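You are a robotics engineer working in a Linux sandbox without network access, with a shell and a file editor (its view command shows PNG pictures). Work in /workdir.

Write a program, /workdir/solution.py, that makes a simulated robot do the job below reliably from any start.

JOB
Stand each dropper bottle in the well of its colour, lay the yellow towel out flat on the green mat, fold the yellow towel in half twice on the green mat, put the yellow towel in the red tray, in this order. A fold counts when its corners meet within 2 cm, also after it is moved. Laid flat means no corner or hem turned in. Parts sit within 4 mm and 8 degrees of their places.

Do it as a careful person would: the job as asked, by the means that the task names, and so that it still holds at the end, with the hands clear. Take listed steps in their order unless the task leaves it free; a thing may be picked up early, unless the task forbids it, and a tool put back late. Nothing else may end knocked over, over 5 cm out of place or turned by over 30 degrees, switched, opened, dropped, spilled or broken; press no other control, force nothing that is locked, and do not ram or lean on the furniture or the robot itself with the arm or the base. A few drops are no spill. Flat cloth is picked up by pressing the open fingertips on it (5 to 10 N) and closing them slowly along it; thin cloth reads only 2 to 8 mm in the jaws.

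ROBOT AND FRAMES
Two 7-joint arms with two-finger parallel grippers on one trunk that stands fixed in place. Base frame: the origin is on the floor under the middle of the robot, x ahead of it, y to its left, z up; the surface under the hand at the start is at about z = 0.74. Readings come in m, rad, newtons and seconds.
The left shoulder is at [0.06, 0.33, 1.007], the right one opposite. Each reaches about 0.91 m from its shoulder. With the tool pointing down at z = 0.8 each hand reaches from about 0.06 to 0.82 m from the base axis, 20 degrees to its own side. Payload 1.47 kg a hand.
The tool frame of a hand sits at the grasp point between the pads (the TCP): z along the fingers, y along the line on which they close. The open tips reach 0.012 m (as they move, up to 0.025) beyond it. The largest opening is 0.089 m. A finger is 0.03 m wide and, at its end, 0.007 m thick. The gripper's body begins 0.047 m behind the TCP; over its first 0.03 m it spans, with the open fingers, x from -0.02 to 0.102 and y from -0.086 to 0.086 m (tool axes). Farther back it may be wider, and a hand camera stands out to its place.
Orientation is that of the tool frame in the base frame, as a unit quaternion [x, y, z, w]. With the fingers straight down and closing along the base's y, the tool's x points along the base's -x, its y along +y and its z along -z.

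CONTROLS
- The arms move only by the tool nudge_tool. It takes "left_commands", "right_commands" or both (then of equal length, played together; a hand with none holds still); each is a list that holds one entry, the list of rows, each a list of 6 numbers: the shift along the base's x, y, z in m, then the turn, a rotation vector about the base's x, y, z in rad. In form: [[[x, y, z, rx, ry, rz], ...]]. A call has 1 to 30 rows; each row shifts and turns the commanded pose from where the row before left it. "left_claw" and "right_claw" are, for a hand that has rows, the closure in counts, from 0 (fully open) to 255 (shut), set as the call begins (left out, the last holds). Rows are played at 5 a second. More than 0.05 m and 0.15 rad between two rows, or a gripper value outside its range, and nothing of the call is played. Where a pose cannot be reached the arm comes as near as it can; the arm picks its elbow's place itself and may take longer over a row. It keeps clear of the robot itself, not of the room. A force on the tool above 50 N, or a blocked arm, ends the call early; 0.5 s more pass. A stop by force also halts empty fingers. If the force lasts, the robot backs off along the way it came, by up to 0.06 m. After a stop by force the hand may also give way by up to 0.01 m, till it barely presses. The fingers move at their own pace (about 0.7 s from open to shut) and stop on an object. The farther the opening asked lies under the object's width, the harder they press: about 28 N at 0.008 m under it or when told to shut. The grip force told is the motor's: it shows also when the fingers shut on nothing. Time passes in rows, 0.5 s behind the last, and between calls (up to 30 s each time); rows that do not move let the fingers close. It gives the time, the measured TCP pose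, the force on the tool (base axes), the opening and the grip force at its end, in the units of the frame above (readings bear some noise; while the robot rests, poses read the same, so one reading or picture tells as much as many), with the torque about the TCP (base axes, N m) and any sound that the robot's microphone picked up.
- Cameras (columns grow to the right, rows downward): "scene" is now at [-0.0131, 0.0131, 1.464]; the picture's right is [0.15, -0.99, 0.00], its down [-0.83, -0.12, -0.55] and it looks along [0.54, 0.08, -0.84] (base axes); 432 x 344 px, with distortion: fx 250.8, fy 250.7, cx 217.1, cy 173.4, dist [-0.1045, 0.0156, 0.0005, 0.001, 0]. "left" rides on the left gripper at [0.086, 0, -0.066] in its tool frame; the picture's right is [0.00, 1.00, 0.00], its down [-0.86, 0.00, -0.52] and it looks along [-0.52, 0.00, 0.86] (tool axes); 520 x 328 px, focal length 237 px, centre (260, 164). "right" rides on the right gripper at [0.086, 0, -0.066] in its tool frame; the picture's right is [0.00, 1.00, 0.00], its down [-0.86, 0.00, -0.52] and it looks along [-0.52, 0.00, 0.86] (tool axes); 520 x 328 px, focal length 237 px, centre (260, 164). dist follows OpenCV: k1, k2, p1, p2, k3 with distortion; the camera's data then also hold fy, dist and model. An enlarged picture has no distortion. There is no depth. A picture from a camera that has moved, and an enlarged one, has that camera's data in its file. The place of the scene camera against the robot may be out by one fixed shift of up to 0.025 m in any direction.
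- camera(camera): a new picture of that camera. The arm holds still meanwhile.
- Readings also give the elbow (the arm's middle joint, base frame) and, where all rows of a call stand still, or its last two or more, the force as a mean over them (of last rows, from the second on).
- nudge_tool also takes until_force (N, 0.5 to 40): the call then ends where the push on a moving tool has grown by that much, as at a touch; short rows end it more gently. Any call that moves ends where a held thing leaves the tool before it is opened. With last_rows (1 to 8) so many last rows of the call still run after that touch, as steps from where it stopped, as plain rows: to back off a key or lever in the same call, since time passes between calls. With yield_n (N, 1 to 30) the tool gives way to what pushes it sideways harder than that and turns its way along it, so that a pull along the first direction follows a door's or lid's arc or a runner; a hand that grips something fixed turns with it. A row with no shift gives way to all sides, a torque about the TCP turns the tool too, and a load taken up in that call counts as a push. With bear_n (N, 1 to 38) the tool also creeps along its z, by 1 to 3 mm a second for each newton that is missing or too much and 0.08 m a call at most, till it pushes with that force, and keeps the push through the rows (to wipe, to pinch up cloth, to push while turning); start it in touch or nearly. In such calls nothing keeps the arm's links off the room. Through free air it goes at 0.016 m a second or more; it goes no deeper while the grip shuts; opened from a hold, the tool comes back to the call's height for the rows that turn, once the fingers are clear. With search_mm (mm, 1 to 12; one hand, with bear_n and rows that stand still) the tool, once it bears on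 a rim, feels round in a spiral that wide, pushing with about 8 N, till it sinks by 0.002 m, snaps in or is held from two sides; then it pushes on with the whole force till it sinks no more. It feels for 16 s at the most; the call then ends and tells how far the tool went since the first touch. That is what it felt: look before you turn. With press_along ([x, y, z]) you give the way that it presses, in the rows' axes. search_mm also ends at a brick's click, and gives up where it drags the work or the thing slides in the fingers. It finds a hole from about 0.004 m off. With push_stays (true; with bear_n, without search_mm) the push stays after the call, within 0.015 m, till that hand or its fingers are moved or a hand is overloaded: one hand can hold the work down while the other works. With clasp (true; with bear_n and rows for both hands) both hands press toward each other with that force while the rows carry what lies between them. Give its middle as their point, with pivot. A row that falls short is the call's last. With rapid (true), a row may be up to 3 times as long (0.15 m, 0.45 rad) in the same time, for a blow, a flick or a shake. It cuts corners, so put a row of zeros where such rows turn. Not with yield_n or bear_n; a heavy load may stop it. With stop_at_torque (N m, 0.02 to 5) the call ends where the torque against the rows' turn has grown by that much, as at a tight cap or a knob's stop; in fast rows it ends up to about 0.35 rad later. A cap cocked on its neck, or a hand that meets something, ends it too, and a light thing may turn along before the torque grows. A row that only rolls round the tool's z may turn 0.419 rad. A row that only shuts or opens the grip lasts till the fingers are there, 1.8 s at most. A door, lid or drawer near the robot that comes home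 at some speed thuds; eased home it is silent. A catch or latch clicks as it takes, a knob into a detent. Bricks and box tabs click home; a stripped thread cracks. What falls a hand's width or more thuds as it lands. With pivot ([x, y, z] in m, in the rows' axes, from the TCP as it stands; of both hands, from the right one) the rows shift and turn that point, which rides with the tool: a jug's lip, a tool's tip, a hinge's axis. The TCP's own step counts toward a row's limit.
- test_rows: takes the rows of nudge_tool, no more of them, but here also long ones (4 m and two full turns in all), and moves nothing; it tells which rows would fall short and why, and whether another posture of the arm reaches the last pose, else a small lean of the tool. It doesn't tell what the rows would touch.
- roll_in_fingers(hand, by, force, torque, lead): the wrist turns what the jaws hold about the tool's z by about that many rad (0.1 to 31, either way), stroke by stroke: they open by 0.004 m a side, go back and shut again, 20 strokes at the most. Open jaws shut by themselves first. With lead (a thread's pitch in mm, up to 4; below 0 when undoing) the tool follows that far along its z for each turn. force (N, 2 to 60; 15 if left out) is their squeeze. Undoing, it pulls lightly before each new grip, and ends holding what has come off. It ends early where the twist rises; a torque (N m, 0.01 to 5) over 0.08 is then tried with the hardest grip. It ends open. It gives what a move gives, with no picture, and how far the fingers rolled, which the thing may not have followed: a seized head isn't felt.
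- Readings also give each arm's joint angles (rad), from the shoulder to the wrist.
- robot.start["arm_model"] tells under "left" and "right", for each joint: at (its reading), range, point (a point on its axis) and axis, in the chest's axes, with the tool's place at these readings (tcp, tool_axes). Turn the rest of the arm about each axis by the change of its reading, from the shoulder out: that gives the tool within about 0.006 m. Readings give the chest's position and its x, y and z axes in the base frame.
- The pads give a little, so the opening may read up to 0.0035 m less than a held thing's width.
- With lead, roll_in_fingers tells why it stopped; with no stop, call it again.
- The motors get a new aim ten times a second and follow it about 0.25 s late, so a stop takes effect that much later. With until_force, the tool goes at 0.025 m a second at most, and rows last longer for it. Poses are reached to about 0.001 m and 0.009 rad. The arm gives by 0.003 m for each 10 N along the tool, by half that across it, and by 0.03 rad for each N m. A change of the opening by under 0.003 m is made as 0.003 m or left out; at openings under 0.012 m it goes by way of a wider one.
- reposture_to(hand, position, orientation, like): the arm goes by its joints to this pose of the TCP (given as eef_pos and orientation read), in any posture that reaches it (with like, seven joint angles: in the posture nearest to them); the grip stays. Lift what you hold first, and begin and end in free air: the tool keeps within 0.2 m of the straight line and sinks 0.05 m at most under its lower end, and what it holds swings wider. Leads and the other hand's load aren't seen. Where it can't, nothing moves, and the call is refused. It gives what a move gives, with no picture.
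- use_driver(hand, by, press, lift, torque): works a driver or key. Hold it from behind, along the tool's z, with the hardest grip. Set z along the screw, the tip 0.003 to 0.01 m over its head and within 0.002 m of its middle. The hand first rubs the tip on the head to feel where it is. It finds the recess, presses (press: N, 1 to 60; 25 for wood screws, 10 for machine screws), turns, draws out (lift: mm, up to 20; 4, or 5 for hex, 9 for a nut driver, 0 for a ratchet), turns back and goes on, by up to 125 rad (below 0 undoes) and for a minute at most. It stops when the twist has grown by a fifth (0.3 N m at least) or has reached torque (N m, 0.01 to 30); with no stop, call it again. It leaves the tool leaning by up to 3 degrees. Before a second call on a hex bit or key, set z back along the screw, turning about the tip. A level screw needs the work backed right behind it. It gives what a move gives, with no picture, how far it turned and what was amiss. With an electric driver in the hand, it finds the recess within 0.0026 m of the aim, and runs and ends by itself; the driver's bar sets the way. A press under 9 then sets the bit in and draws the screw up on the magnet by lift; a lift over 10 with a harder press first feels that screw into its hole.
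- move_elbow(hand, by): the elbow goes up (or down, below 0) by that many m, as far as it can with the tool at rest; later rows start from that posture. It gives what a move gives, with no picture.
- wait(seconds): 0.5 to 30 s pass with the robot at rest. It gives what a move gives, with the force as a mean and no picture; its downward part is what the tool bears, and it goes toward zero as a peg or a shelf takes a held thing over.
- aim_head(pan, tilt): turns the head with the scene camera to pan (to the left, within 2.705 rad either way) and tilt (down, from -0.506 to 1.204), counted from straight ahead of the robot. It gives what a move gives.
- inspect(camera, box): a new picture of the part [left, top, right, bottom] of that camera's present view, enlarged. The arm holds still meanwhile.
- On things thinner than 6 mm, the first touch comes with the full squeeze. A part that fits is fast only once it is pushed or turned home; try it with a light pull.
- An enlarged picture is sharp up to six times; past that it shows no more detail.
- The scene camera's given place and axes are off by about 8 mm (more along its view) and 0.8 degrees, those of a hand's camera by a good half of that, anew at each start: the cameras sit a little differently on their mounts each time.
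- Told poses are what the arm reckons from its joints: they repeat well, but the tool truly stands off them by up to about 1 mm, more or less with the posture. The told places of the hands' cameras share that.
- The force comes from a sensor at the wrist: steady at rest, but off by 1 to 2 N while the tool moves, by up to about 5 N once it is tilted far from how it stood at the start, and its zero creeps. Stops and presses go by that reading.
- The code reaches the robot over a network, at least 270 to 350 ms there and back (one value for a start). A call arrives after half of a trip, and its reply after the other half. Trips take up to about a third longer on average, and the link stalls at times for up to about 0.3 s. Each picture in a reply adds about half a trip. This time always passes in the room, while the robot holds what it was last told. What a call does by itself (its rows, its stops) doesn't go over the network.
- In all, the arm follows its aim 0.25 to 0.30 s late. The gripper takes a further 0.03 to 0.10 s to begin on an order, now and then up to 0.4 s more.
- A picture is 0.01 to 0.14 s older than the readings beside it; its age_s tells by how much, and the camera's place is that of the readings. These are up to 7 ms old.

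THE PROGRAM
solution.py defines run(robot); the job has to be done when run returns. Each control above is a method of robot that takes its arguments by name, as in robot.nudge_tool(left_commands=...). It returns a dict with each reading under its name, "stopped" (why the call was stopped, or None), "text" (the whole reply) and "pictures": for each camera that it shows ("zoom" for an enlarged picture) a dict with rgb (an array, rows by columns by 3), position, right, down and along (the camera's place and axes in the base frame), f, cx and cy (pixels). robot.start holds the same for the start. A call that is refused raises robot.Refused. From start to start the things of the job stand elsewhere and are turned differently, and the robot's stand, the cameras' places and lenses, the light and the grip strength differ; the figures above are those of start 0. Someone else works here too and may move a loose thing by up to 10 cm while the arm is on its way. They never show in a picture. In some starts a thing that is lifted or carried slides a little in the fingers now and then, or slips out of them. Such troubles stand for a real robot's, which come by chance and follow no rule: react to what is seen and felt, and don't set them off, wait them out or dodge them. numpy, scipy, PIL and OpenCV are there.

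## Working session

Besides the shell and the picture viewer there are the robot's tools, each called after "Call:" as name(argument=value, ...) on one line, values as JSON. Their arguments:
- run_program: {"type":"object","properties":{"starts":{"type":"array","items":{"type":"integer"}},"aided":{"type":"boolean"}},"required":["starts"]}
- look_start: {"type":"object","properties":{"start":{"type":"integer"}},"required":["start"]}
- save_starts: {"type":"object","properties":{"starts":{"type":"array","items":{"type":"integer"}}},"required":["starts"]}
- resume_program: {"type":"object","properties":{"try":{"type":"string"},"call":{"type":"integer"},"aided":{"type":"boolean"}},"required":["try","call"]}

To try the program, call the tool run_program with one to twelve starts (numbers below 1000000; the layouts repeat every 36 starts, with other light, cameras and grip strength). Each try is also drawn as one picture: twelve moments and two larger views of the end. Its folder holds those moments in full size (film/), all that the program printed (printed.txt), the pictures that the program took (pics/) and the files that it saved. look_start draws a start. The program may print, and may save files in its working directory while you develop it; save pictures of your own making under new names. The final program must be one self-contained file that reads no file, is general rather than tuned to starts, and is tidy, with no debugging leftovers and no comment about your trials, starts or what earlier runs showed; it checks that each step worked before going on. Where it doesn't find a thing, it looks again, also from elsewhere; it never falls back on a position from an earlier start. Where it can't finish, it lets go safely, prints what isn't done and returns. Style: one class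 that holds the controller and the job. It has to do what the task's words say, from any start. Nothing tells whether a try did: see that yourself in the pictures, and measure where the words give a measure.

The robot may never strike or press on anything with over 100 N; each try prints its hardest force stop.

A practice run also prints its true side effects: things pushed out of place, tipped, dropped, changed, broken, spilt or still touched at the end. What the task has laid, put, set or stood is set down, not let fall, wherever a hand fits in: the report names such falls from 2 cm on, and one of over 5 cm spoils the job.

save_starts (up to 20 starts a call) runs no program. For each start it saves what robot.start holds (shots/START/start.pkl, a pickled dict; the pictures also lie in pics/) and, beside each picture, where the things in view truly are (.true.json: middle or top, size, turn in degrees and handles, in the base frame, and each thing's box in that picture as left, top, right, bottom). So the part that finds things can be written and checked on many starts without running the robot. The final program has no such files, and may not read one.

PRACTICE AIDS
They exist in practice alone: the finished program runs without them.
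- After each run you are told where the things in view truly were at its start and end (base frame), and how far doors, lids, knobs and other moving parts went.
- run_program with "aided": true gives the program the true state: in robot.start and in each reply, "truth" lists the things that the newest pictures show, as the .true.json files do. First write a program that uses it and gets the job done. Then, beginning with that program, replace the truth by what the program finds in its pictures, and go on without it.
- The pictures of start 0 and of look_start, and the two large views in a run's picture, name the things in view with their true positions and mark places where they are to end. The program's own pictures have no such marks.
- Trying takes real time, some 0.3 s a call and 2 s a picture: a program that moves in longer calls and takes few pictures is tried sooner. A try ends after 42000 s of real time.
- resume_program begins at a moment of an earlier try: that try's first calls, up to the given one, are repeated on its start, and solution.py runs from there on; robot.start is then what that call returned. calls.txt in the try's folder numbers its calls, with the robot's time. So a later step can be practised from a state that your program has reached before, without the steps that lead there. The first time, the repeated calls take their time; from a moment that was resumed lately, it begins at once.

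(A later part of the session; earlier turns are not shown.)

```bash
cd /workdir; cat src/towel.py
```

```text
    # ------------------------------------------------------- seeing the towel

    def on_mat(self, points, margin=0.0):
        return (self.beyond(points, self.mat, self.mat_yaw, self.mat_size / 2) < -margin).all(-1)

    def cloth_mask(self, picture, points):
        """Which points of a raster show the towel."""
        colours = cv2.GaussianBlur(self.sample(picture, points), (3, 3), 0)
        warmth, redness, yellowness = (self.ratio(colours, *pair) for pair in ((RED, BLUE), (RED, GREEN), (GREEN, BLUE)))
        wood = ~self.on_mat(points, -0.01) & (redness > 0.02) & (redness < 0.2) & (yellowness > 0.05)
        if self.wood is None:
            self.wood = np.percentile(yellowness[wood], 35)
        yellow = (yellowness > self.wood + 0.1) & (np.abs(redness - 0.08) < 0.13)
        yellow |= self.on_mat(points, 0.003) & (warmth > self.wood + 0.05)
        if 'stand' in self.boxes:
            yellow &= (self.beyond(points, *self.boxes['stand'][:3]) > 0).any(-1)
        return self.largest(ndimage.binary_opening(ndimage.binary_closing(yellow, iterations=2), iterations=1))

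    def see_towel(self, centre):
        """Looks down on the towel and gives its shape; None if it is not there."""
        self.park('left')
        for _ in range(3):
            if not self.look_at('right', [*centre, self.mat_z], 0.45, (0, 0.3), (0.45, SIGHT, 0.6, 0.8)):
                return None
            picture = self.shoot('right')
            points = self.grid(centre, [0.3, 0.42], 0.001, self.mat_z + (0.006 if self.done > 2 else 0.002))
            self.wood = None
            mask = self.cloth_mask(picture, points)
            if mask.sum() < 4000:
                return None
            low, high = points[mask].min(0), points[mask].max(0)
            if self.in_sight(picture, points[mask]).all():
                picture = self.enlarge('right', list(product(*zip(low - 0.015, high + 0.015))))
                mask = self.cloth_mask(picture, points)
                break
            centre = (low + high)[:2] / 2
        return self.shape(mask, points[0, 0], picture)

    def find_towel(self, centre):
        """Looks for the towel where it should be, then all over the table."""
        for place in (centre, *(self.mat + np.array([(0, 0), (-0.05, -0.35), (0.25, -0.25), (0.25, 0), (-0.05, 0.2)]))):
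            towel = self.see_towel(place)
            if towel:
                return towel
            self.park('right')
        return None

    def shape(self, mask, origin, picture):
        """Mask, outline (anticlockwise, in steps of 1 mm), area and middle of the cloth."""
        contour = max(cv2.findContours(mask.astype(np.uint8), cv2.RETR_EXTERNAL, cv2.CHAIN_APPROX_NONE)[0], key=len)
        line = ndimage.gaussian_filter1d(contour[:, 0, ::-1].astype(float), 1.5, axis=0, mode='wrap')
        if cv2.contourArea(np.float32(line), True) < 0:
            line = line[::-1]
        run = np.r_[0, np.cumsum(np.linalg.norm(np.diff(line, axis=0), axis=1))]
        line = np.column_stack([np.interp(np.arange(0, run[-1]), run, column) for column in line.T])
        return dict(mask=mask, origin=origin[:2], height=origin[2], outline=origin[:2] + line / 1000, area=mask.sum() / 1e6,
                    middle=origin[:2] + np.argwhere(mask).mean(0) / 1000, picture=picture)

    @staticmethod
    def covers(towel, places):
        cells = np.moveaxis((places - towel['origin']) * 1000, -1, 0)
        return ndimage.map_coordinates(towel['mask'].astype(np.float32), cells, order=1)

    @staticmethod
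    def bulge(line):
        """How far a line strays from its chord."""
        chord = line[-1] - line[0]
        return np.abs((line - line[0]) @ [chord[1], -chord[0]]).max() / (np.linalg.norm(chord) + 1e-9)

    def tips(self, towel):
        """The points of the outline that jut out, each rated for being a true corner."""
        line = towel['outline']

        def angles(span):
            ahead, behind = (np.roll(line, k, 0) - line for k in (-span, span))
            return (self.heading(behind.T) - self.heading(ahead.T)) % (2 * np.pi)

        near, far = angles(8), angles(22)
        blend = near + far
        found = []
        for k in np.flatnonzero((blend == ndimage.minimum_filter1d(blend, 41, mode='wrap')) & (far < 2.5)):
            ahead, behind = (line[(k + sign * np.arange(3, 45)) % len(line)] for sign in (1, -1))
            crooked = self.bulge(ahead) + self.bulge(behind)
            odd = (max(far[k] - 1.65, (1.5 - far[k]) / 3, 0) / 0.35) ** 2 + (max(near[k] - 1.85, 0) / 0.35) ** 2
            inward = self.heading(self.unit(ahead[22] - line[k]) + self.unit(behind[22] - line[k]))
            found.append(dict(index=k, place=line[k], inward=inward, angle=far[k],
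                              rating=1 / (1 + odd + (crooked / 0.008) ** 2)))
        return found

    def corner_indices(self, towel):
        """Where a squarish outline has its corners."""
        yaw = self.rectangle(towel['outline'])[2]
        return (towel['outline'] @ self.towards(yaw + CORNER_ANGLES)).argmax(0)

    def corners(self, towel):
        return towel['outline'][self.corner_indices(towel)]

    def measure(self, towel):
        """The sides (left one first), how far the outline strays from them, and the corners' angles."""
        line, indices = towel['outline'], self.corner_indices(towel)
        corners = line[indices]
        stray = max(abs(cv2.pointPolygonTest(np.float32(corners), point, True)) for point in line[::4].tolist())
        ahead, behind = (self.unit(line[(indices + by) % len(line)] - corners) for by in (15, -15))
        return np.linalg.norm(np.roll(corners, -1, 0) - corners, axis=1), stray, np.arccos((ahead * behind).sum(1))

    def is_open(self, towel):
        """Whether the towel shows its full square, with no corner or hem turned in; waves that outlast ironing pass."""
        sides, stray, angles = self.measure(towel)
        shortest, waviest, bluntest = (0.945, 0.012, 2.12) if self.touches > 2 else (0.96, 0.008, 2.0)
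        return (towel['area'] > 0.96 * TOWEL_SIDE ** 2 and sides.min() > shortest * TOWEL_SIDE
                and stray < waviest and angles.max() < bluntest)

    # ----------------------------------------------------- handling the towel

    def pinch_pose(self, place, yaw, tilt, opening):
        """The tool pose whose finger tips rest on the mat either side of a place."""
        pose = self.frame([*place, self.mat_z], yaw, tilt)
        return self.moved(pose, pose[:3, :3] @ [0.015 * np.sign(tilt), 0, -self.tip_reach(opening)])

    def pinches(self, towel, tip, best_swing):
        """Tool poses that pinch the cloth close to a tip with both fingers on it, and their costs."""
        offsets, pad = np.linspace(-0.02, 0.02, 21), np.linspace(-0.015, 0.015, 11)
        options = []
        for swing in (-1, 0, 1):
            closing = tip['inward'] + swing * min(tip['angle'], 1.7) / 2
            along, across = self.towards(closing), self.towards(closing + np.pi / 2)
            places = tip['place'] + PINCH_INSET * along + offsets[:, None] * across
            cover = np.min([self.covers(towel, places[:, None] + pad[:, None] * across + side * (PINCH / 2 + 0.004) * along).mean(1)
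                            for side in (-1, 1)], 0)
            best = np.argmax(np.minimum(cover, 0.9) - 8 * np.abs(offsets))
            for flip, tilt in product((1, -1), (0, -0.25, 0.25, -0.5, 0.5)):
                options.append((self.pinch_pose(places[best], closing + flip * np.pi / 2, tilt, PINCH),
                                6 * max(0.7 - cover[best], 0) + (1.5 + 3 * (towel['area'] > 0.06)) * (swing != best_swing) + 1.5 * abs(tilt)))
        return options

    def load(self, hand, free):
        """The upward force on the finger tips, and how far off their middle it acts along the tool's y."""
        pose, force = self.pose(hand), self.force(hand) - free[hand + '_ft_force']
        torque = np.subtract(self.state[hand + '_ft_torque'], free[hand + '_ft_torque'])
        torque -= np.cross(self.tip_reach(self.width(hand)) * pose[:3, 2], force)
        return force[2], torque @ np.cross(pose[:3, 1], UP) / max(force[2], 1.0)

    def bear(self, hands, rows, force, shifts=None, **options):
        """Pushes the hands down with a force for so many rows, which share their shifts."""
        steps = {hand: np.tile(np.r_[shifts[hand] if shifts else (0, 0), 0, 0, 0, 0] / rows, (rows, 1)) for hand in hands}
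        return self.play(steps, bear_n=force, press_along=DOWN, **options)

    def press(self, hands, force):
        """Presses the open finger tips down from just above, rolling the hands till both fingers bear."""
        free, rolls = self.state, dict.fromkeys(hands, 0.0)
        self.bear(hands, 9, force)
        for _ in range(6):
            rows, ready = {hand: np.zeros((3, 6)) for hand in hands}, True
            for hand in hands:
                load, offset = self.load(hand, free)
                if load < 0.6 * force:
                    ready = False
                elif abs(offset) > 0.33 * self.width(hand):
                    grow = 1.6 if rolls[hand] * offset > 0 else 0.5
                    rolls[hand] = np.sign(offset) * min(grow * abs(rolls[hand]) or 0.02, 0.06)
                    rows[hand][0, 3:] = rolls[hand] * np.cross(self.pose(hand)[:3, 1], UP)
                    ready = False
            if ready or not self.play(rows, bear_n=force, press_along=DOWN):
                break

    def pinch(self, grips, width=PINCH):
        """Presses the open finger tips on the cloth and shuts them; True if all hands hold it."""
        for opening in (width, width + 0.014):
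            if not self.move({hand: [self.moved(grip, 0.022 * UP)] for hand, grip in grips.items()},
                             speed=0.15, settle=2, opening=opening):
                return False
            self.press(grips, 10)
            for share in (0.5, 0):
                self.bear(grips, 2, 10, opening=share * opening)
            grips = {hand: grip for hand, grip in grips.items() if self.width(hand) < 0.0015}
            if not grips:
                return True
            self.shift(grips, 0.03 * UP)
        return False

    def holds_cloth(self, hands):
        return all(self.width(hand) > 0.0008 for hand in hands)

    def work_finger(self, outs, openings, force, free=None):
        """Changes the opening under pressure while the finger away from each hand's out stays put.

        Given the readings in free air, it also rolls the hands so that both fingers keep bearing.
        """
        for opening in openings:
            rows = {}
            for hand, out in outs.items():
                pose, width = self.pose(hand), self.width(hand)
                closing = self.unit(pose[:2, 1])
                rows[hand] = np.array([[*(closing * np.sign(closing @ out) * (opening - width) / 2),
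                                        self.tip_reach(opening) - self.tip_reach(width), 0, 0, 0]])
                if free and width > 0.02:
                    load, offset = self.load(hand, free)
                    rows[hand][0, 3:] = 0.03 * np.clip(offset / width, -0.5, 0.5) * np.cross(pose[:3, 1], UP)
            self.play(rows, opening=opening, bear_n=force, press_along=DOWN)

    def let_go(self, outs, free):
        """Presses the pinched cloth down, draws the pinch out flat towards outs and lifts the fingers off."""
        self.bear(outs, 4, 6)
        self.work_finger(outs, np.linspace(0.016, 0.086, 6), 6, free)
        self.bear(outs, 4, 5, {hand: 0.02 * out for hand, out in outs.items()})
        self.leave({hand: [self.moved(self.pose(hand), 0.04 * UP)] for hand in outs})
        self.rise(outs, 0.14)

    def give_up(self, hands):
        """Lowers whatever cloth the hands still hold onto the mat, lets go of it and clears them away."""
        holding = [hand for hand in hands if 0.0008 < self.width(hand) < 0.02]
        lifted = [hand for hand in holding if self.pose(hand)[2, 3] > self.mat_z + 0.07]
        if len(lifted) == 1:
            for hand in set(hands) - set(lifted):
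                self.stay([hand], 2, opening=PINCH)
                self.park(hand)
        if lifted:
            heights = {hand: self.pose(hand)[2, 3] - self.mat_z - 0.025 for hand in lifted}
            self.move({hand: [self.held_at(hand, self.pose(hand), self.mat + [0, SIDE[hand] * aside], height)
                              for aside, height in ((0.1 * len(lifted) - 0.1, heights[hand]), (0.11, 0.015))]
                       for hand in lifted}, speed=0.15)
        self.stay(hands, 2, opening=PINCH)
        self.leave({hand: [self.moved(self.pose(hand), 0.03 * UP)] for hand in hands})
        self.rise(hands)

    def poise(self, places, strokes):
        """Holds both hands' shut finger tips just over places from which they can stroke; gives their paths."""
        aims, choices = list(product(np.radians(np.arange(-90, 91, 30)), (0, 0.3, 0.55, 0.8))), {}
        for hand, place, stroke in zip(HANDS, places, strokes):
            poses = [self.pinch_pose(place, yaw, tilt, 0) for yaw, tilt in aims]
            choices[hand] = ([[self.moved(pose, [*(share * stroke), height])
                               for share, height in ((0, 0.07), (0, 0.012), (1, 0), (1, 0.07))] for pose in poses],
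                             [0.1 * abs(yaw) + tilt for yaw, tilt in aims])
        plan = self.plan(choices)
        if plan and self.enter(plan, 0) and self.move({hand: plan[hand]['path'][1:2] for hand in HANDS}, speed=0.15, settle=1):
            return {hand: plan[hand]['path'] for hand in HANDS}
        return None

    def stroke(self, strokes, force):
        """Presses the hands down, draws each along its stroke, and lifts them off."""
        self.bear(strokes, 7, force)
        self.bear(strokes, int(max(map(np.linalg.norm, strokes.values())) / 0.008) + 1, force, strokes)
        self.leave({hand: [self.moved(self.pose(hand), 0.04 * UP)] for hand in strokes}, 0.15)

    def slide(self, corners, shifts):
        """Draws the towel along with shut finger tips on its two leading corners, which unrolls its rear hem."""
        inwards = self.unit(corners.mean(0) - corners)
        leading = sorted(np.argsort(inwards @ shifts.mean(0))[:2], key=lambda k: -corners[k, 1])
        for pair in (leading, leading[::-1]):
            strokes = shifts[pair] + 0.003 * self.unit(corners[pair] - corners[pair].mean(0))
            if self.poise(corners[pair] + 0.04 * inwards[pair], strokes):
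                self.stroke(dict(zip(HANDS, strokes)), 6)
                return True
        return False

    def iron(self, towel):
        """Pins either end of the worse diagonal in turn and strokes out over the other, to undo pleats and curls."""
        corners, angles = self.corners(towel), self.measure(towel)[2]
        lacks = 1.39 * TOWEL_SIDE - np.linalg.norm(corners[:2] - corners[2:], axis=1)
        k = np.argmax(lacks + 0.04 * np.maximum(angles[:2], angles[2:]))
        ends = corners[[k, k + 2]]
        outs = self.unit(ends - ends[::-1])
        strokes = outs * (0.045 + np.clip(lacks[k], 0, 0.025))
        paths = self.poise(ends - 0.033 * outs, strokes)
        if paths:
            for hand, other, stroke in zip(HANDS, HANDS[::-1], strokes):
                self.bear([other], 8, 12, push_stays=True)
                self.stroke({hand: stroke}, 5)
                if hand == 'left':
                    self.move({hand: [self.moved(paths[hand][1], 0.02 * UP), paths[hand][1]],
                               other: [self.moved(paths[other][1], 0.02 * UP), paths[other][1]]}, speed=0.15)
            self.leave({'left': [self.moved(self.pose('left'), 0.04 * UP)]}, 0.15)
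        return bool(paths)

    def held_at(self, hand, grip, place, height, turn=0.0):
        """The pose that takes the finger tips of a grip to a place, turned about the upright."""
        pose = self.moved(grip, turn=turn * UP, to=[*place, self.mat_z + height + 0.025])
        for _ in range(2):
            pose = self.in_reach(hand, pose)
            lowest = 0.025 * pose[:3, 2] - [0, 0, 0.015 * abs(pose[2, 0])]
            pose[:3, 3] = np.array([*place, self.mat_z + height]) - lowest
        return pose

    def trail(self, grips, ideal):
        """Lifts the towel with one of the grips and draws it out across the mat, turned as near ideally as can be."""
        way, lane = np.array([0, -1.0]), self.mat - [0.03, 0]
        paths, costs = [], []
        for (grip, cost), turn in product(grips, {ideal, ideal / 2, 0.0}):
            paths.append([self.moved(grip, 0.09 * UP), grip, self.held_at('right', grip, grip[:2, 3], 0.2),
                          self.held_at('right', grip, lane - 0.13 * way, 0.34, turn / 2),
                          self.held_at('right', grip, lane + 0.06 * way, 0.07, turn),
                          self.held_at('right', grip, lane + 0.13 * way, 0.008, turn)])
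            costs.append(cost + 0.5 * abs(turn - ideal))
        plan = self.plan({'right': (paths, costs)})
        if plan is None:
            return False
        path = plan['right']['path']
        if (self.enter(plan, PINCH) and self.pinch({'right': path[1]}) and self.move({'right': path[2:4]}, settle=2)
                and self.holds_cloth(plan)):
            self.move({'right': path[4:]})
        self.give_up(plan)
        return True

    def spread_plan(self, towel, pair):
        """Plans to lift two tips (left hand's first), stretch them and draw the towel down along x.

        The towel trails towards way, which is 1 for away from the robot, and is laid short of the mat's
        middle. The hands land going backwards, so that the hem below them points outwards.
        """
        span = pair[0]['place'] - pair[1]['place']
        way = np.sign((towel['middle'] - pair[0]['place']) @ [span[1], -span[0]])
        narrow, wide = np.clip(np.linalg.norm(span) / 2 - 0.015, 0.075, 0.17), TOWEL_SIDE / 2 - 0.013
        shoulder = self.model['right']['point'][0]
        farthest = shoulder[0] + np.sqrt(UPRIGHT_REACH ** 2 - (self.mat[1] - wide - shoulder[1]) ** 2) - 0.087
        centre = max(self.mat[0] - 0.05, 0.39) if way > 0 else np.clip(self.mat[0] + 0.05, 0.5, farthest)
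        start = min(0.23, 0.86 - centre) if way > 0 else 0.23
        choices = {}
        for hand, tip in zip(HANDS, pair):
            side = SIDE[hand]
            turn = self.wrapped(self.heading([way, -side]) - tip['inward'])
            grips, costs = zip(*self.pinches(towel, tip, way * side))
            choices[hand] = ([[self.moved(grip, 0.07 * UP), grip, self.held_at(hand, grip, grip[:2, 3], 0.1)] + [
                self.held_at(hand, grip, [centre + along * way, self.mat[1] + side * aside], height, turn)
                for along, aside, height in ((0.08, narrow, 0.29), (start, wide, 0.28), (start - 0.05, wide, 0.23),
                                             (0.03, wide, 0.09), (-0.066, wide, 0.027), (-0.03, wide, 0.014),
                                             (-0.026, wide, 0.004), (-0.087, wide, 0.004), (-0.087, wide, 0.11))]
                              for grip in grips], costs)
        return self.plan(choices), way

    def spread(self, plan, way):
        """Carries out a spread_plan; False if the cloth got away."""
        paths = {hand: plan[hand]['path'] for hand in HANDS}
        if (self.enter(plan, PINCH) and self.pinch({hand: paths[hand][1] for hand in HANDS})
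                and self.move({hand: paths[hand][2:3] for hand in HANDS}, speed=0.15) and self.holds_cloth(HANDS)
                and self.move({hand: paths[hand][3:4] for hand in HANDS}, speed=0.2, settle=2)):
            self.move({hand: [self.moved(self.pose(hand), [0, self.mat[1] + limit - self.pose(hand)[1, 3], 0])]
                       for hand, limit in zip(HANDS, (0.18, -0.18))}, speed=0.025, until_force=2.5)
            tips = {hand: (self.pose(hand) @ [0, 0, 0.02, 1])[1] for hand in HANDS}
            apart, wide = min(tips['left'] - tips['right'] - 0.005, TOWEL_SIDE), TOWEL_SIDE / 2 - 0.013
            paths = {hand: [self.moved(pose, [0, SIDE[hand] * (apart / 2 - wide), 0]) for pose in paths[hand]] for hand in HANDS}
            if (self.holds_cloth(HANDS) and self.move({hand: paths[hand][4:6] for hand in HANDS}, speed=0.2)
                    and self.move({hand: paths[hand][6:8] for hand in HANDS}, speed=0.15)):
                free = self.state
                self.move({hand: paths[hand][8:10] for hand in HANDS}, speed=0.05)
                self.let_go(dict.fromkeys(HANDS, np.array([-way, 0])), free)
                return True
        self.give_up(HANDS)
        return False

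    def pairs(self, towel):
        """Pairs of tips, the likeliest to be neighbouring corners first; those just used come late."""
        line, rated = towel['outline'], []
        for a, b in combinations(self.tips(towel), 2):
            apart = np.linalg.norm(a['place'] - b['place'])
            arcs = (line[a['index']:b['index'] + 1], np.r_[line[b['index']:], line[:a['index'] + 1]])
            crooked = min(self.bulge(arc) for arc in arcs)
            score = (0.15 + a['rating']) * (0.15 + b['rating']) * (0.5 + 0.5 / (1 + (crooked / 0.03) ** 2))
            score *= np.interp(apart, [0.07, 0.09, 0.27, 0.31, 0.33], [0, 0.5, 1, 1, 0.25 if towel['area'] > 0.035 else 1])
            for places in self.used:
                again = sum(np.linalg.norm(places - tip['place'], axis=1).min() < 0.06 for tip in (a, b))
                score *= (1, 0.6 if towel['area'] < 0.06 else 0.3, 0.1)[again]
            if score > 0:
                rated.append((score, a, b))
        return sorted(rated, key=lambda entry: -entry[0])

    def fetch(self, towel):
        """Takes the towel to the mat by a place well away from its outline and from the tray's rim."""
        places = towel['origin'] + np.argwhere(towel['mask']) / 1000
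        room = ndimage.distance_transform_edt(towel['mask'])[towel['mask']] / 1000
        if self.tray is not None:
            room = np.minimum(room, np.abs(self.beyond(places, *self.boxes['tray'][:3]).max(-1)) - 0.025)
            self.mind_tray(-0.012)
        self.trail([(self.pinch_pose(places[room.argmax()], yaw, tilt, PINCH), tilt)
                    for yaw, tilt in product((0, -0.5, 0.5), (0, 0.3, 0.55, 0.8))], 0.0)
        self.mind_tray()

    def open_out(self, towel):
        """Spreads the towel by two of its tips, or else draws it out by one."""
        if self.in_tray(towel['middle']):
            return self.fetch(towel)
        for _, a, b in self.pairs(towel)[:5]:
            plans = [(plan, way) for plan, way in (self.spread_plan(towel, pair) for pair in ((a, b), (b, a))) if plan]
            if plans:
                plan, way = min(plans, key=lambda entry: sum(option['cost'] for option in entry[0].values()))
                if self.spread(plan, way):
                    self.trailing = way
                    self.used = [np.array([self.pose(hand)[:2, 3] + [-0.05 * way, 0.013 * SIDE[hand]] for hand in HANDS])]
                else:
                    self.used.append(np.array([a['place'], b['place']]))
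                return
        self.used = []
        if not any(self.trail(self.pinches(towel, tip, 0), self.wrapped(np.pi / 2 - tip['inward']))
                   for tip in sorted(self.tips(towel), key=lambda tip: -tip['rating'])):
            self.fetch(towel)

    def touch_up(self, towel):
        """Slides a towel that is all but flat onto the mat's middle, or irons it there; False if neither can be done."""
        corners = self.corners(towel)
        self.touches += 1
        if self.on_mat(towel['outline'], 0.004).all():
            return self.iron(towel)
        return self.slide(corners, self.mat + TOWEL_SIDE * 0.7 * self.towards(self.mat_yaw + CORNER_ANGLES).T - corners)

    def draw_on(self, towel, way):
        """Slides a towel that is mostly open along x, short of the table's front; False if there is no room."""
        corners = self.corners(towel)
        run = max(0.06 * way, min(self.front_x - 0.013 - corners[:, 0].min(), 0))
        slid = towel['area'] > 0.068 and abs(run) > 0.025 and self.slide(corners, np.tile([run, 0], (4, 1)))
        self.used = [places + [run * slid, 0] for places in self.used]
        return slid

    def flatten(self, towel):
        """One go at getting the towel flat and onto the middle of the mat."""
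        way, self.trailing = self.trailing, 0
        beyond_reach = towel['outline'][:, 0].max() > UPRIGHT_REACH + 0.07
        if not (way and not self.is_open(towel) and self.draw_on(towel, way)
                or towel['area'] > 0.082 and self.touches < 4 + self.is_open(towel) * 2 and self.touch_up(towel)
                or beyond_reach and self.draw_on(towel, -1)):
            self.touches = 0
            self.open_out(towel)
        return self.mat - [0.02, 0.01]

    def lies_flat(self, towel):
        return self.is_open(towel) and self.on_mat(towel['outline'], 0.004).all()
```

```bash
cd /workdir; cat src/fold.py src/tail.py; cat dev/dbg.py dev/x10.py dev/build.py dev/lg.sh
```

```text
    # ---------------------------------------------------------------- folding

    def swatch(self, towel, corner, inward, first, last):
        """The cloth's pattern on a square between two distances from the hems that meet in a corner."""
        runs = np.arange(first, last, 0.001)
        places = corner + runs[:, None, None] * self.towards(inward - np.pi / 4) + runs[:, None] * self.towards(inward + np.pi / 4)
        tones = self.sample(towel['picture'], np.dstack([places, np.full(places.shape[:2], towel['height'])]), 'tones')
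        cloth = np.min([self.covers(towel, places + by) for by in product((-0.002, 0.002), repeat=2)], 0) > 0.9
        return np.nan_to_num(np.where(cloth[..., None], tones - np.nanmedian(tones[cloth], 0), 0))

    def note_pattern(self, towel):
        corners = self.corners(towel)
        self.swatches = [self.swatch(towel, corner, self.heading(corners.mean(0) - corner), 0.004, 0.075) for corner in corners]

    def top_corners(self, towel):
        """For each corner of the outline: how well a corner's pattern is seen near it, and where that corner lies."""
        corners, found = self.corners(towel), []
        for k, corner in enumerate(corners):
            inward = self.heading(self.unit(corners[k - 1] - corner) + self.unit(corners[k - 3] - corner))
            matches = []
            for turned in inward + np.radians(np.arange(-16, 17, 4)):
                seen = self.swatch(towel, corner, turned, -0.026, 0.115)
                for swatch in self.swatches:
                    _, likeness, _, (b, a) = cv2.minMaxLoc(cv2.matchTemplate(seen, swatch, cv2.TM_CCOEFF_NORMED))
                    matches.append((likeness, corner + (a / 1000 - 0.03) * self.towards(turned - np.pi / 4)
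                                    + (b / 1000 - 0.03) * self.towards(turned + np.pi / 4), inward))
            found.append(max(matches, key=lambda match: match[0]))
        return found

    def crease_ends(self, towel, first):
        """Where a line that halves two opposite sides meets the outline."""
        corners = np.roll(self.corners(towel), -first, 0)
        a, b = (corners[0] + corners[1]) / 2, (corners[2] + corners[3]) / 2
        line = a + np.linspace(-0.2, 1.2, 400)[:, None] * (b - a)
        return line[self.covers(towel, line) > 0.5][[0, -1]]

    def edge_grips(self, end, out, leans):
        """Pinch poses just inside an edge that close along it, leaning outwards, and their costs."""
        return [(self.pinch_pose(end - out * (0.016 - 0.008 * np.sign(lean)), self.heading(flip * out), -flip * lean, CREASE_PINCH),
                 0.5 * rank) for flip, (rank, lean) in product((1, -1), enumerate(leans))]

    def lay_path(self, hand, grip, crease, centre, way, low):
        """Lifts a hand's end of a crease, draws the hanging halves along way onto centre, and leaves."""
        held = grip[:2, 3] + 0.025 * grip[:2, 2]
        across = np.array([-way[1], way[0]])
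        across *= np.sign(across @ (crease[0] - crease[1]))
        turn = self.wrapped(self.heading(across) - self.heading(crease[0] - crease[1]))
        place = centre + across * ((held - crease.mean(0)) @ self.unit(crease[0] - crease[1]))
        path = [self.held_at(hand, grip, held, low + 0.142)] + [
            self.held_at(hand, grip, place + along * way, low + height, turn)
            for along, height in ((-0.2, 0.125), (-0.07, 0.088), (0.025, 0.03), (0.058, 0.0))]
        return path + [self.in_reach(hand, self.moved(path[-1], [*(along * way + SIDE[hand] * apart * across), height]))
                       for along, apart, height in ((0.035, 0, 0.03), (0.04, 0.04, 0.1))]

    def lay_fold(self, plan):
        """Runs the lay_paths that end a plan; the opened fingers stroke the crease over as they leave."""
        paths = {hand: plan[hand]['path'][-7:] for hand in HANDS}
        if not (self.move({hand: paths[hand][:2] for hand in HANDS}, speed=0.15, settle=2) and self.holds_cloth(HANDS)
                and self.move({hand: paths[hand][2:5] for hand in HANDS}, speed=0.12)):
            return False
        self.stay(HANDS, 2, opening=0.03)
        self.leave({hand: paths[hand][5:] for hand in HANDS})
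        return True

    def fold_once(self, towel):
        """Lifts the towel by the middles of its side hems and lays it down, the crease towards the robot."""
        way = -self.towards(self.mat_yaw)
        crease = self.crease_ends(towel, 0)
        centre = self.mat + way * np.clip(self.mat[0] - 0.57, -0.08, 0.05)
        choices = {}
        for hand, end in zip(HANDS, crease):
            grips, costs = zip(*self.edge_grips(end, self.unit(end - crease.mean(0)), (0, 0.2, -0.2, 0.35)))
            choices[hand] = ([[self.moved(grip, 0.08 * UP), grip, *self.lay_path(hand, grip, crease, centre, way, 0.008)]
                              for grip in grips], costs)
        plan = self.plan(choices)
        if plan and not (self.enter(plan, CREASE_PINCH) and self.pinch({hand: plan[hand]['path'][1] for hand in HANDS}, CREASE_PINCH)
                         and self.lay_fold(plan)):
            self.give_up(HANDS)
        return centre

    def is_halved(self, towel):
        """Whether the towel lies as a neat half on the mat; layers that miss each other would widen it."""
        sides, stray, _ = self.measure(towel)
        return (np.abs(sides - [0.148, 0.297, 0.148, 0.297]).max() < 0.012 and stray < 0.011
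                and self.on_mat(towel['outline'], -0.01).all())

    def take_ridge(self, path):
        """Shuts the left hand on both layers of the ridge, reaching deeper if it gets only one."""
        for depth in (0.0, 0.012):
            self.move({'left': [self.moved(path[-1], -depth * UP)]}, speed=0.12)
            self.stay(['left'], 3, opening=0)
            if self.width('left') > TWO_LAYERS:
                return self.shift(['left'], depth * UP, speed=0.05)
            self.stay(['left'], 2, opening=0.07)
        return False

    def fold_again(self, towel):
        """The right hand raises a ridge from the spine, the left takes it at the open edge, and both lay it down."""
        way = self.towards(self.mat_yaw - np.pi / 2)
        crease = self.crease_ends(towel, 1)
        out = self.unit(crease[1] - crease[0])
        draw = np.array([*(0.05 * out), 0.0])
        centre = np.clip([0.55, 0.03], self.mat - [0.085, 0.075], self.mat + [0.08, -0.02])
        choices = {}
        for hand, end, leans in zip(HANDS, crease, ((0, 0.15, -0.15), (0.45, 0.55, 0.35, 0.65))):
            grips, costs = zip(*self.edge_grips(end, -SIDE[hand] * out, leans))
            if hand == 'right':
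                shifts = [draw + 0.08 * UP, 0 * UP, 0.025 * UP + draw / 4, *[draw + 0.052 * UP] * 3]
            else:
                shifts = [*[0.1 * UP] * 4, draw + 0.1 * UP, draw + 0.033 * UP]
            paths = [[self.moved(grip, shift) for shift in shifts] for grip in grips]
            choices[hand] = ([path + self.lay_path(hand, path[-1], crease + draw[:2], centre, way, shifts[-1][2] - 0.015)
                              for path in paths], costs)
        plan = self.plan(choices)
        if plan:
            left, right = (plan[hand]['path'] for hand in HANDS)
            if not (self.enter(plan, CREASE_PINCH) and self.pinch({'right': right[1]}, CREASE_PINCH)
                    and self.move({'right': right[2:4]}, speed=0.08) and self.move({'left': left[4:5]}, speed=0.12, opening=0.07)
                    and self.take_ridge(left[:6]) and self.lay_fold(plan)):
                self.give_up(HANDS)
        self.spine = way
        return centre

    def is_quartered(self, towel):
        sides, stray, _ = self.measure(towel)
        return np.abs(sides - 0.15).max() < 0.018 and stray < 0.01

    # --------------------------------------------------------------- the tray

    def find_tray(self):
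        """Finds the red tray with the right hand's camera."""
        centres = [] if self.tray is None else [self.tray]
        for centre in centres + list(self.mat + np.array([(0.2, -0.3), (-0.05, -0.4), (0.3, -0.05)])):
            if not self.look_at('right', [*centre, self.table_z], 0.4, (0, -0.4, 0.4), (SIGHT, 0.55, 0.8, 1.0)):
                continue
            picture, points = self.shoot('right'), self.grid(centre, 0.35, 0.002, self.table_z + TRAY_HEIGHT)
            colours = self.sample(picture, points)
            red = (self.ratio(colours, RED, GREEN) > 0.27) & (np.abs(self.ratio(colours, GREEN, BLUE)) < 0.25)
            red = self.largest(ndimage.binary_opening(red, iterations=1))
            if red.any():
                middle, sides, yaw = self.rectangle(points[red])
                if np.abs(sides - TRAY_SIDE).max() < 0.035:
                    self.tray, self.tray_yaw = middle, yaw
                    self.mind_tray()
                    return True
        return False

    def mind_tray(self, margin=0.02):
        """Has plans keep so far above the tray; with no margin the fingers may reach into it."""
        if self.tray is not None:
            self.boxes['tray'] = (self.tray, self.tray_yaw, TRAY_SIDE / 2, TRAY_HEIGHT + margin)

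    def in_tray(self, places, margin=0.0):
        return self.tray is not None and (self.beyond(places, *self.boxes['tray'][:3]) < margin).all()

    def stow_plan(self, spine, out):
        """Plans to pinch the spine, one finger on the mat beyond it, and to draw the towel in over the tray's rim."""
        paths, costs = [], []
        for flip, lean, quarter, skew in product((1, -1), (0, 0.3, 0.55, 0.75), range(4), (0, 0.25, -0.25)):
            way = self.towards(self.tray_yaw + quarter * np.pi / 2 + skew)
            turn = self.wrapped(self.heading(way) - self.heading(out))
            if abs(turn) < 1.7:
                along = np.array([-out[1], out[0], 0])
                grip = self.pinch_pose(spine - 0.008 * out, self.heading(flip * along), lean * np.sign(flip * along[0]), CREASE_PINCH)
                grip = self.moved(grip, turn=0.14 * along)
                offset = Rotation.from_rotvec(turn * UP).apply(grip[:3, 3] - [*spine, 0])
                paths.append([self.moved(grip, 0.08 * UP), grip, self.moved(grip, [*(0.01 * out), 0.045])] + [
                    self.moved(grip, offset, turn * UP, to=[*(self.tray + run * way), height])
                    for run, height in ((-0.145, 0.055), (-0.045, 0.06), (0.035, 0.05), (0.067, 0.014), (0.067, 0.09))])
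                costs.append(3 * lean + 6 * abs(skew) + 0.7 * abs(turn))
        self.mind_tray(0.0)
        plan = self.plan({'right': (paths, costs)})
        self.mind_tray()
        return plan

    def stow(self, towel):
        """Takes the folded towel into the tray by its spine."""
        ends = np.r_[self.crease_ends(towel, 0), self.crease_ends(towel, 1)]
        k = np.argmax(ends @ self.spine)
        out = self.unit(ends[k] - ends[k ^ 1])
        plan = self.find_tray() and self.stow_plan(ends[k], out)
        if not plan or not self.enter(plan, CREASE_PINCH):
            return towel['middle']
        path = plan['right']['path']
        self.move({'right': [self.moved(path[1], 0.025 * UP)]}, speed=0.15)
        self.bear(plan, 12, 10)
        self.work_finger({'right': out}, (0.035, 0.027, 0.019, 0.012), 10)
        self.bear(plan, 2, 10, opening=0)
        if not (self.holds_cloth(plan) and self.move({'right': path[2:3]}, speed=0.1) and self.holds_cloth(plan)
                and self.move({'right': path[3:6]}, speed=0.12)):
            self.give_up(plan)
            return towel['middle']
        self.move({'right': path[6:7]}, speed=0.05, until_force=4)
        self.stay(plan, 3, opening=0.035)
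        self.leave({'right': [self.moved(self.pose('right'), 0.08 * UP)]})
        self.spine = self.unit((path[5] - path[3])[:2, 3])
        return self.tray

    def is_stowed(self, towel):
        return (self.is_quartered(towel) and self.tray is not None
                and (self.beyond(towel['outline'], *self.boxes['tray'][:3]) < 0.004).all())

    # ---------------------------------------------------------------- the job

    def treat_towel(self):
        """Checks the towel after each go at a step, and starts over where one has spoilt it."""
        steps = ((self.flatten, self.lies_flat), (self.fold_once, self.is_halved),
                 (self.fold_again, self.is_quartered), (self.stow, self.is_stowed))
        self.boxes['stand'] = (self.stand, self.stand_yaw, STAND_HALF, STAND_HEIGHT)
        self.clutter = 0.03
        self.park('left')
        self.find_tray()
        towel, step, goes = self.find_towel(self.mat + [-0.08, -0.27]), 0, 0
        for _ in range(45):
            if towel is None or step == len(steps):
                return
            act, check = steps[step]
            self.park('right')
            towel, goes = self.find_towel(act(towel)), goes + 1
            if towel and check(towel):
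                step, goes = step + 1, 0
            elif towel and step and (goes > 2 or not steps[step - 1][1](towel)):
                step, goes, self.used = 0, 0, []
            self.done = 1 + step

    def work(self):
        """Does the job's steps in their order, and reports those that are not done."""
        try:
            if (self.survey() or self.survey()) and self.rack_bottles():
                self.done = 1
                self.treat_towel()
        except Exception as error:
            print('Stopped by', repr(error))
            if self.holds_bottle():
                self.set_bottle_down(len(WELLS) - 1)
            self.give_up(HANDS)
        for hand in HANDS:
            self.park(hand)
        for step in STEPS[self.done:]:
            print('Not done:', step)


def run(robot):
    Job(robot).work()
import time, pickle, traceback
def which(robot): return min(STARTS,key=lambda k:np.abs(np.array(STARTS[k])-robot.start['left_eef_pos'][:2]).sum())
NAMES='white black brown pink purple blue teal green yellow orange red'.split()
class Halt(BaseException): pass
def r3(x): return np.round(x,3).tolist()
def mm(x): return np.round(np.multiply(x,1000),1).tolist()
class Dbg(Job):
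    LIMIT=9000
    def __init__(s, robot):
        s.T={}; s.n=0; s.t0=time.time(); s.npic=0
        for k,v in MODEL.items(): robot.start.setdefault(k,v)
        s.note(robot.start); s.k=which(robot)
        Job.__init__(s,robot)
    def note(s,o):
        for t in o.get('truth',[]) or []: s.T.setdefault(t['name'],{}).update(t)
    def log(s,m):
        with open('log.txt','a') as f: f.write(str(m)+'\n')
    def late(s):
        if time.time()-s.t0>s.LIMIT: raise Halt
    def call(s,control,**kw):
        s.n+=1
        try: o=Job.call(s,control,**kw)
        except s.robot.Refused as e: s.log(f'   ({s.n} {control}) REFUSED {str(e)[:200]}'); raise
        s.note(o)
        if control in ('nudge_tool','reposture_to','move_elbow'):
            with open('joints.txt','a') as f: f.write(repr((s.n,control,{k:v for k,v in o.items() if k.startswith(('left_','right_','time'))},{k:(v if 'commands' not in k else (len(v[0]),r3(np.sum(v[0],0)))) for k,v in kw.items()}))+'\n')
        extra=[l[:130] for l in o['text'].split('\n') if not l.startswith(('time:','left_','right_','chest','head pan','left joints','right joints','taken','hardest press','stops so far')) and 'as much as was asked' not in l]
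        if extra and control!='inspect': s.log(f"   ({s.n} {control}) "+' / '.join(extra))
        return o
    def say(s,msg,hands=()):
        out=f"[{s.n} t={s.state['time']:.0f} r={time.time()-s.t0:.0f}] {msg}"
        for k in hands: out+=f" | {k[0]} {r3(s.state[k+'_eef_pos'])} F{s.state[k+'_ft_force']} w{s.state[k+'_width']}"
        s.log(out)
    def truth(s):
        t=s.T.get('yellow towel')
        if not t: return ''
        C=np.array(t['own_corners']); D=np.linalg.norm(C[:,None]-C,axis=2)
        return f"open {t['lies_open']} top {t['top_z']} gaps {np.round(np.sort(D[np.triu_indices(4,1)])*1000).astype(int).tolist()}"
    def keep(s,name,**data):
        s.npic+=1
        for k,v in data.items():
            if isinstance(v,dict) and 'tones' in v: data[k]={a:b for a,b in v.items() if a!='tones' and isinstance(a,str)}
            if isinstance(v,dict) and 'picture' in v: data[k]=dict(v,picture={a:b for a,b in v['picture'].items() if a!='tones'})
        pickle.dump(dict(data,truth={k:dict(v) for k,v in s.T.items()},mount=s.mount,mat=s.mat,n=s.n,state={k:v for k,v in s.state.items() if k not in ('pictures','truth')}),open(f'd{s.npic:03d}_{name}.pkl','wb'))
    def plan(s,choices):
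        t=time.process_time(); p=Job.plan(s,choices)
        if p is None: s.log(f'   plan FAILED {[(h,len(c[0])) for h,c in choices.items()]}')
        elif max(o['cost'] for o in p.values())>3: s.log('   plan '+str({h:(int(o['index']),round(float(o['cost']),2),bool(o['by_joints'])) for h,o in p.items()})+f' cpu {time.process_time()-t:.1f}')
        return p
    def adopt(s,geo,mount):
        s.mat,s.mat_size,s.mat_yaw,s.mat_z,s.wall_y=[np.array(g) if isinstance(g,list) else g for g in geo]; s.mount={h:np.array(m) for h,m in mount.items()}; m=s.mat; s.table_z=s.mat_z-0.002
        s.front_x=m[0]-0.228; s.stand=np.array([*(m+[.12,.275]),.74]); s.stand_yaw=0.; s.clutter=0.03
        s.boxes={'stand':(s.stand,0.,STAND_HALF,STAND_HEIGHT)}
    def survey(s):
        r=Job.survey(s); s.say(f'survey {r} {r3(s.mat)} {s.wall_y-s.mat[1]:.3f} {s.front_x-s.mat[0]:.3f}'); return r
    # bottles
    def enlarge(s,hand,points):
        p=Job.enlarge(s,hand,points)
        if hand=='left': s.keep('zoom',pic=p,stand=s.stand)
        return p
    def tb(s,w): t=s.T.get(NAMES[w]+' dropper bottle',dict(centre=[0,0,0],tilt=-1)); return np.array(t['centre']),t['tilt']
    def aim_at_bottle(s,w):
        f=Job.aim_at_bottle(s,w); s.say(f"aim {NAMES[w]} "+('NONE' if f is None else f"err {mm((f-s.tb(w)[0])[:2])} moved {mm((f-s.feet[w])[:2])}")+f" tilt {np.arccos(-s.pose('left')[2,2]):.2f}"); return f
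    def aim_at_well(s,w,reach):
        old=s.stand; f=Job.aim_at_well(s,w,reach)
        if f is None or reach<0.005: s.say(f"  well shift {mm((s.stand-old)[:2])} "+('NONE' if f is None else '')+f" foot-true {mm(s.held_foot()+0.0385*UP-s.tb(w)[0])} tilt {s.tb(w)[1]} w {s.width('left')}")
        return f
    def sink(s,d,v):
        z=s.pose('left')[2,3]; r=Job.sink(s,d,v)
        if r: s.say(f"  touch after {(z-s.pose('left')[2,3])*1000:.1f}/{d*1000:.0f}")
        return r
    def rack_bottle(s,w,plan):
        r=Job.rack_bottle(s,w,plan)
        if not r: s.say(f'FAILED {NAMES[w]} {s.tb(w)}',['left'])
        s.late(); return r
    def survey_stand(s):
        s.late(); r=Job.survey_stand(s); s.say(f'stand {r} {None if s.stand is None else (r3(s.stand[:2]-s.mat),round(s.stand_yaw,3))}'); return r
    def survey_bottles(s,wells,f):
        Job.survey_bottles(s,wells,f); s.say(f'found {len(s.feet)}+{len(s.fallen)}/{len(wells)} '+str({NAMES[w]:round(1000*float(np.linalg.norm((f-s.tb(w)[0])[:2]))) for w,f in s.feet.items()})+str({NAMES[w]:(r3(f+0.0385*a),s.tb(w)) for w,(f,a) in s.fallen.items()}))
    def aim_at_fallen(s,w):
        r=Job.aim_at_fallen(s,w); s.say(f"aim fallen {NAMES[w]} "+('NONE' if r is None else f"err {mm(r[0]+0.0385*r[1]-s.tb(w)[0])} axis {np.degrees(s.heading(r[1])):.0f}")+f" {s.T.get(NAMES[w]+' dropper bottle')}"); return r
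    def right_bottle(s,w):
        r=Job.right_bottle(s,w); s.say(f"righted {NAMES[w]} {r} standing {w in s.feet}"); return r
    def filled_wells(s):
        r=Job.filled_wells(s); s.say(f'filled {sorted(r)} racked {sorted(s.racked)}'); return r
    def rack_bottles(s):
        r=Job.rack_bottles(s); s.say(f'BOTTLES {r} bias {mm(s.bias)}'); return r
    # towel
    def see_towel(s,c):
        t=Job.see_towel(s,c)
        if t:
            sd,st,bl=s.measure(t); s.say(f"seen area {t['area']:.4f} at {r3(t['middle']-s.mat)} {np.round(sd*1000).astype(int).tolist()} stray {st*1000:.1f} blunt {bl:.2f} "+''.join(n for n,f in (('OPEN ',s.is_open),('FLAT ',s.lies_flat),('HALF ',s.is_halved),('QUART ',s.is_quartered),('STOWED ',s.is_stowed)) if f(t))+'| '+s.truth())
            s.keep('towel',towel=t,geo=(s.mat,s.mat_size,s.mat_yaw,s.mat_z,s.wall_y),tray=(s.tray,s.tray_yaw))
        else: s.say('seen NONE '+s.truth())
        s.late(); return t
    def find_tray(s):
        r=Job.find_tray(s); s.say(f"tray {r} {None if s.tray is None else r3(s.tray)} {s.T.get('red tray',{}).get('top')}"); return r
    def pinch(s,grips,width=PINCH):
        n=s.n; r=Job.pinch(s,grips,width); s.say(f"  pinch {r} calls {s.n-n} "+str({h[0]:s.width(h) for h in grips})); return r
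    def spread_plan(s,towel,pair):
        p,w=Job.spread_plan(s,towel,pair)
        if p: p['left']['pair']=pair
        return p,w
    def spread(s,plan,way):
        a,b=plan['left']['pair']; C=np.array(s.T['yellow towel']['own_corners'])[:,:2] if 'yellow towel' in s.T else np.zeros((4,2)); nm=lambda t:'abcd'[np.linalg.norm(C-t['place'],axis=1).argmin()]+str(round(1000*float(np.linalg.norm(C-t['place'],axis=1).min())))
        s.say(f"SPREAD {nm(a)} {nm(b)} apart {np.linalg.norm(a['place']-b['place']):.3f} way {way}"); s.keep('marks',marks=[a['place'],b['place']])
        r=Job.spread(s,plan,way)
        if not r: s.say('  spread FAILED',HANDS)
        return r
    def trail(s,g,i):
        r=Job.trail(s,g,i); s.say(f'TRAIL {r}'); return r
    def fetch(s,t): s.say('FETCH'); return Job.fetch(s,t)
    def slide(s,c,sh):
        r=Job.slide(s,c,sh); s.say(f'SLIDE {r} {r3(sh.mean(0))}'); return r
    def give_up(s,hands): s.say('  give up',hands); Job.give_up(s,hands)
    def fold_once(s,t): s.say('FOLD1'); return Job.fold_once(s,t)
    def fold_again(s,t): s.say('FOLD2'); return Job.fold_again(s,t)
    def take_ridge(s,path):
        n=s.n; r=Job.take_ridge(s,path); s.say(f'  ridge {r} calls {s.n-n}',HANDS); return r
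    def stow(s,t):
        s.say('STOW'); return Job.stow(s,t)
    def stow_plan(s,a,b):
        p=Job.stow_plan(s,a,b)
        if p: q=p['right']['path']; s.say(f"  lean {np.arcsin(abs(q[1][2,0])):.2f} way {np.degrees(s.heading((q[5]-q[3])[:2,3])):.0f}")
        return p
    def go(s): s.work()
def run(robot):
    b=X(robot)
    try: b.go()
    except Halt: b.say('HALT')
    except Exception: b.log(traceback.format_exc()); print(traceback.format_exc()[-600:])
BOTTLES={21:(2,6,9),5:(1,5),13:(3,8),30:(0,4,7)}
class X(Dbg):
    LIMIT=6300
    drop=None
    def rack_bottle(s,w,plan):
        s.drop=w if w in s.drops else None
        return Dbg.rack_bottle(s,w,plan)
    def move(s,paths,*a,**k):
        if s.drop is not None and s.holds_bottle():
            s.drops.remove(s.drop); ang=2.1*s.drop; s.drop=None; p=s.pose('left')
            Job.move(s,{'left':[s.moved(p,0.04*UP),s.moved(p,0.04*UP,0.5*p[:3,1]*(1 if np.sin(ang)>0 else -1))]}); s.stay(['left'],opening=0.032); s.stay(['left'],opening=0.01); s.say('DROPPED'); return False
        return Job.move(s,paths,*a,**k)
    def stow(s,t):
        c=s.corners(t)[1]
        for yaws,tilts in (((2.2,2.6,1.8,3.0),(-0.85,-0.6)),((-0.8,-0.4,-1.2),(1.1,0.9))):
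            if s.look_at('left',[*(c-[0.03,0]),s.mat_z],0.24,yaws,tilts): s.keep('side',pic=Job.enlarge(s,'left',np.array([[*(c+d),s.mat_z] for d in ([.04,.03],[-.1,.03],[.04,-.06],[-.1,-.06])])))
        s.park('left')
        return Dbg.stow(s,t)
    def lay_fold(s,plan):
        for h in HANDS: s.keep('grip',pic=s.shoot(h))
        r=Job.lay_fold(s,plan); s.say(f'  laid {r}'); return r
    def go(s):
        s.drops=list(BOTTLES.get(s.k,()))
        s.survey()
        if s.k in BOTTLES:
            if not s.rack_bottles(): return
        else:
            s.stand=np.array([*(s.mat+[.12,.275]),.74]); s.stand_yaw=0.
            s.boxes['zone']=(s.mat+[-0.015,0.335],0.,np.array([0.205,0.14]),0.09)
        while True:
            s.treat_towel(); s.say(f'DONE {s.done}')
            if s.done<5 or time.time()-s.t0>s.LIMIT-1200: return
import sys,pickle,os
parts=[p for p in ('head','core','vision','survey','bottles','towel','fold','tail') if os.path.exists(f'/workdir/src/{p}.py')]
s=''.join(open(f'/workdir/src/{p}.py').read() for p in parts)
if len(sys.argv)>1:
    tab={k:pickle.load(open(f'/workdir/shots/{k}/start.pkl','rb'))['left_eef_pos'][:2] for k in range(36)}
    d=pickle.load(open('/workdir/shots/3/start.pkl','rb'))
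    s+=f"\n\nSTARTS={tab}\nMODEL={ {k:d[k] for k in ('arm_model','chest position')} }\n"
    s+=open('/workdir/dev/dbg.py').read()
    for f in sys.argv[1:]: s+=open(f).read()
open('/workdir/solution.py','w').write(s)
compile(s,'solution.py','exec')
#!/bin/bash
# compact log: lg.sh RUN k...
r=$1; shift
for k in "$@"; do echo "== $k"; grep -v '^   (\|^   plan' /workdir/runs/${r}_start$k/log.txt | awk '/DONE/{print;exit}{print}' | sed -E 's/^\[([0-9]+) t=[0-9]+ r=[0-9]+\]/\1/; s/seen area/see/; s/ F\[[^]]*\]//g; s/, /,/g; s/pinch True calls [0-9]+/p/; s/ top [0-9.]+//; s/stray /s/; s/blunt /b/' | sed -E "s/np.float64//g; s/array//g; s/\{.name.*//" | cut -c1-${W:-150}; done
```

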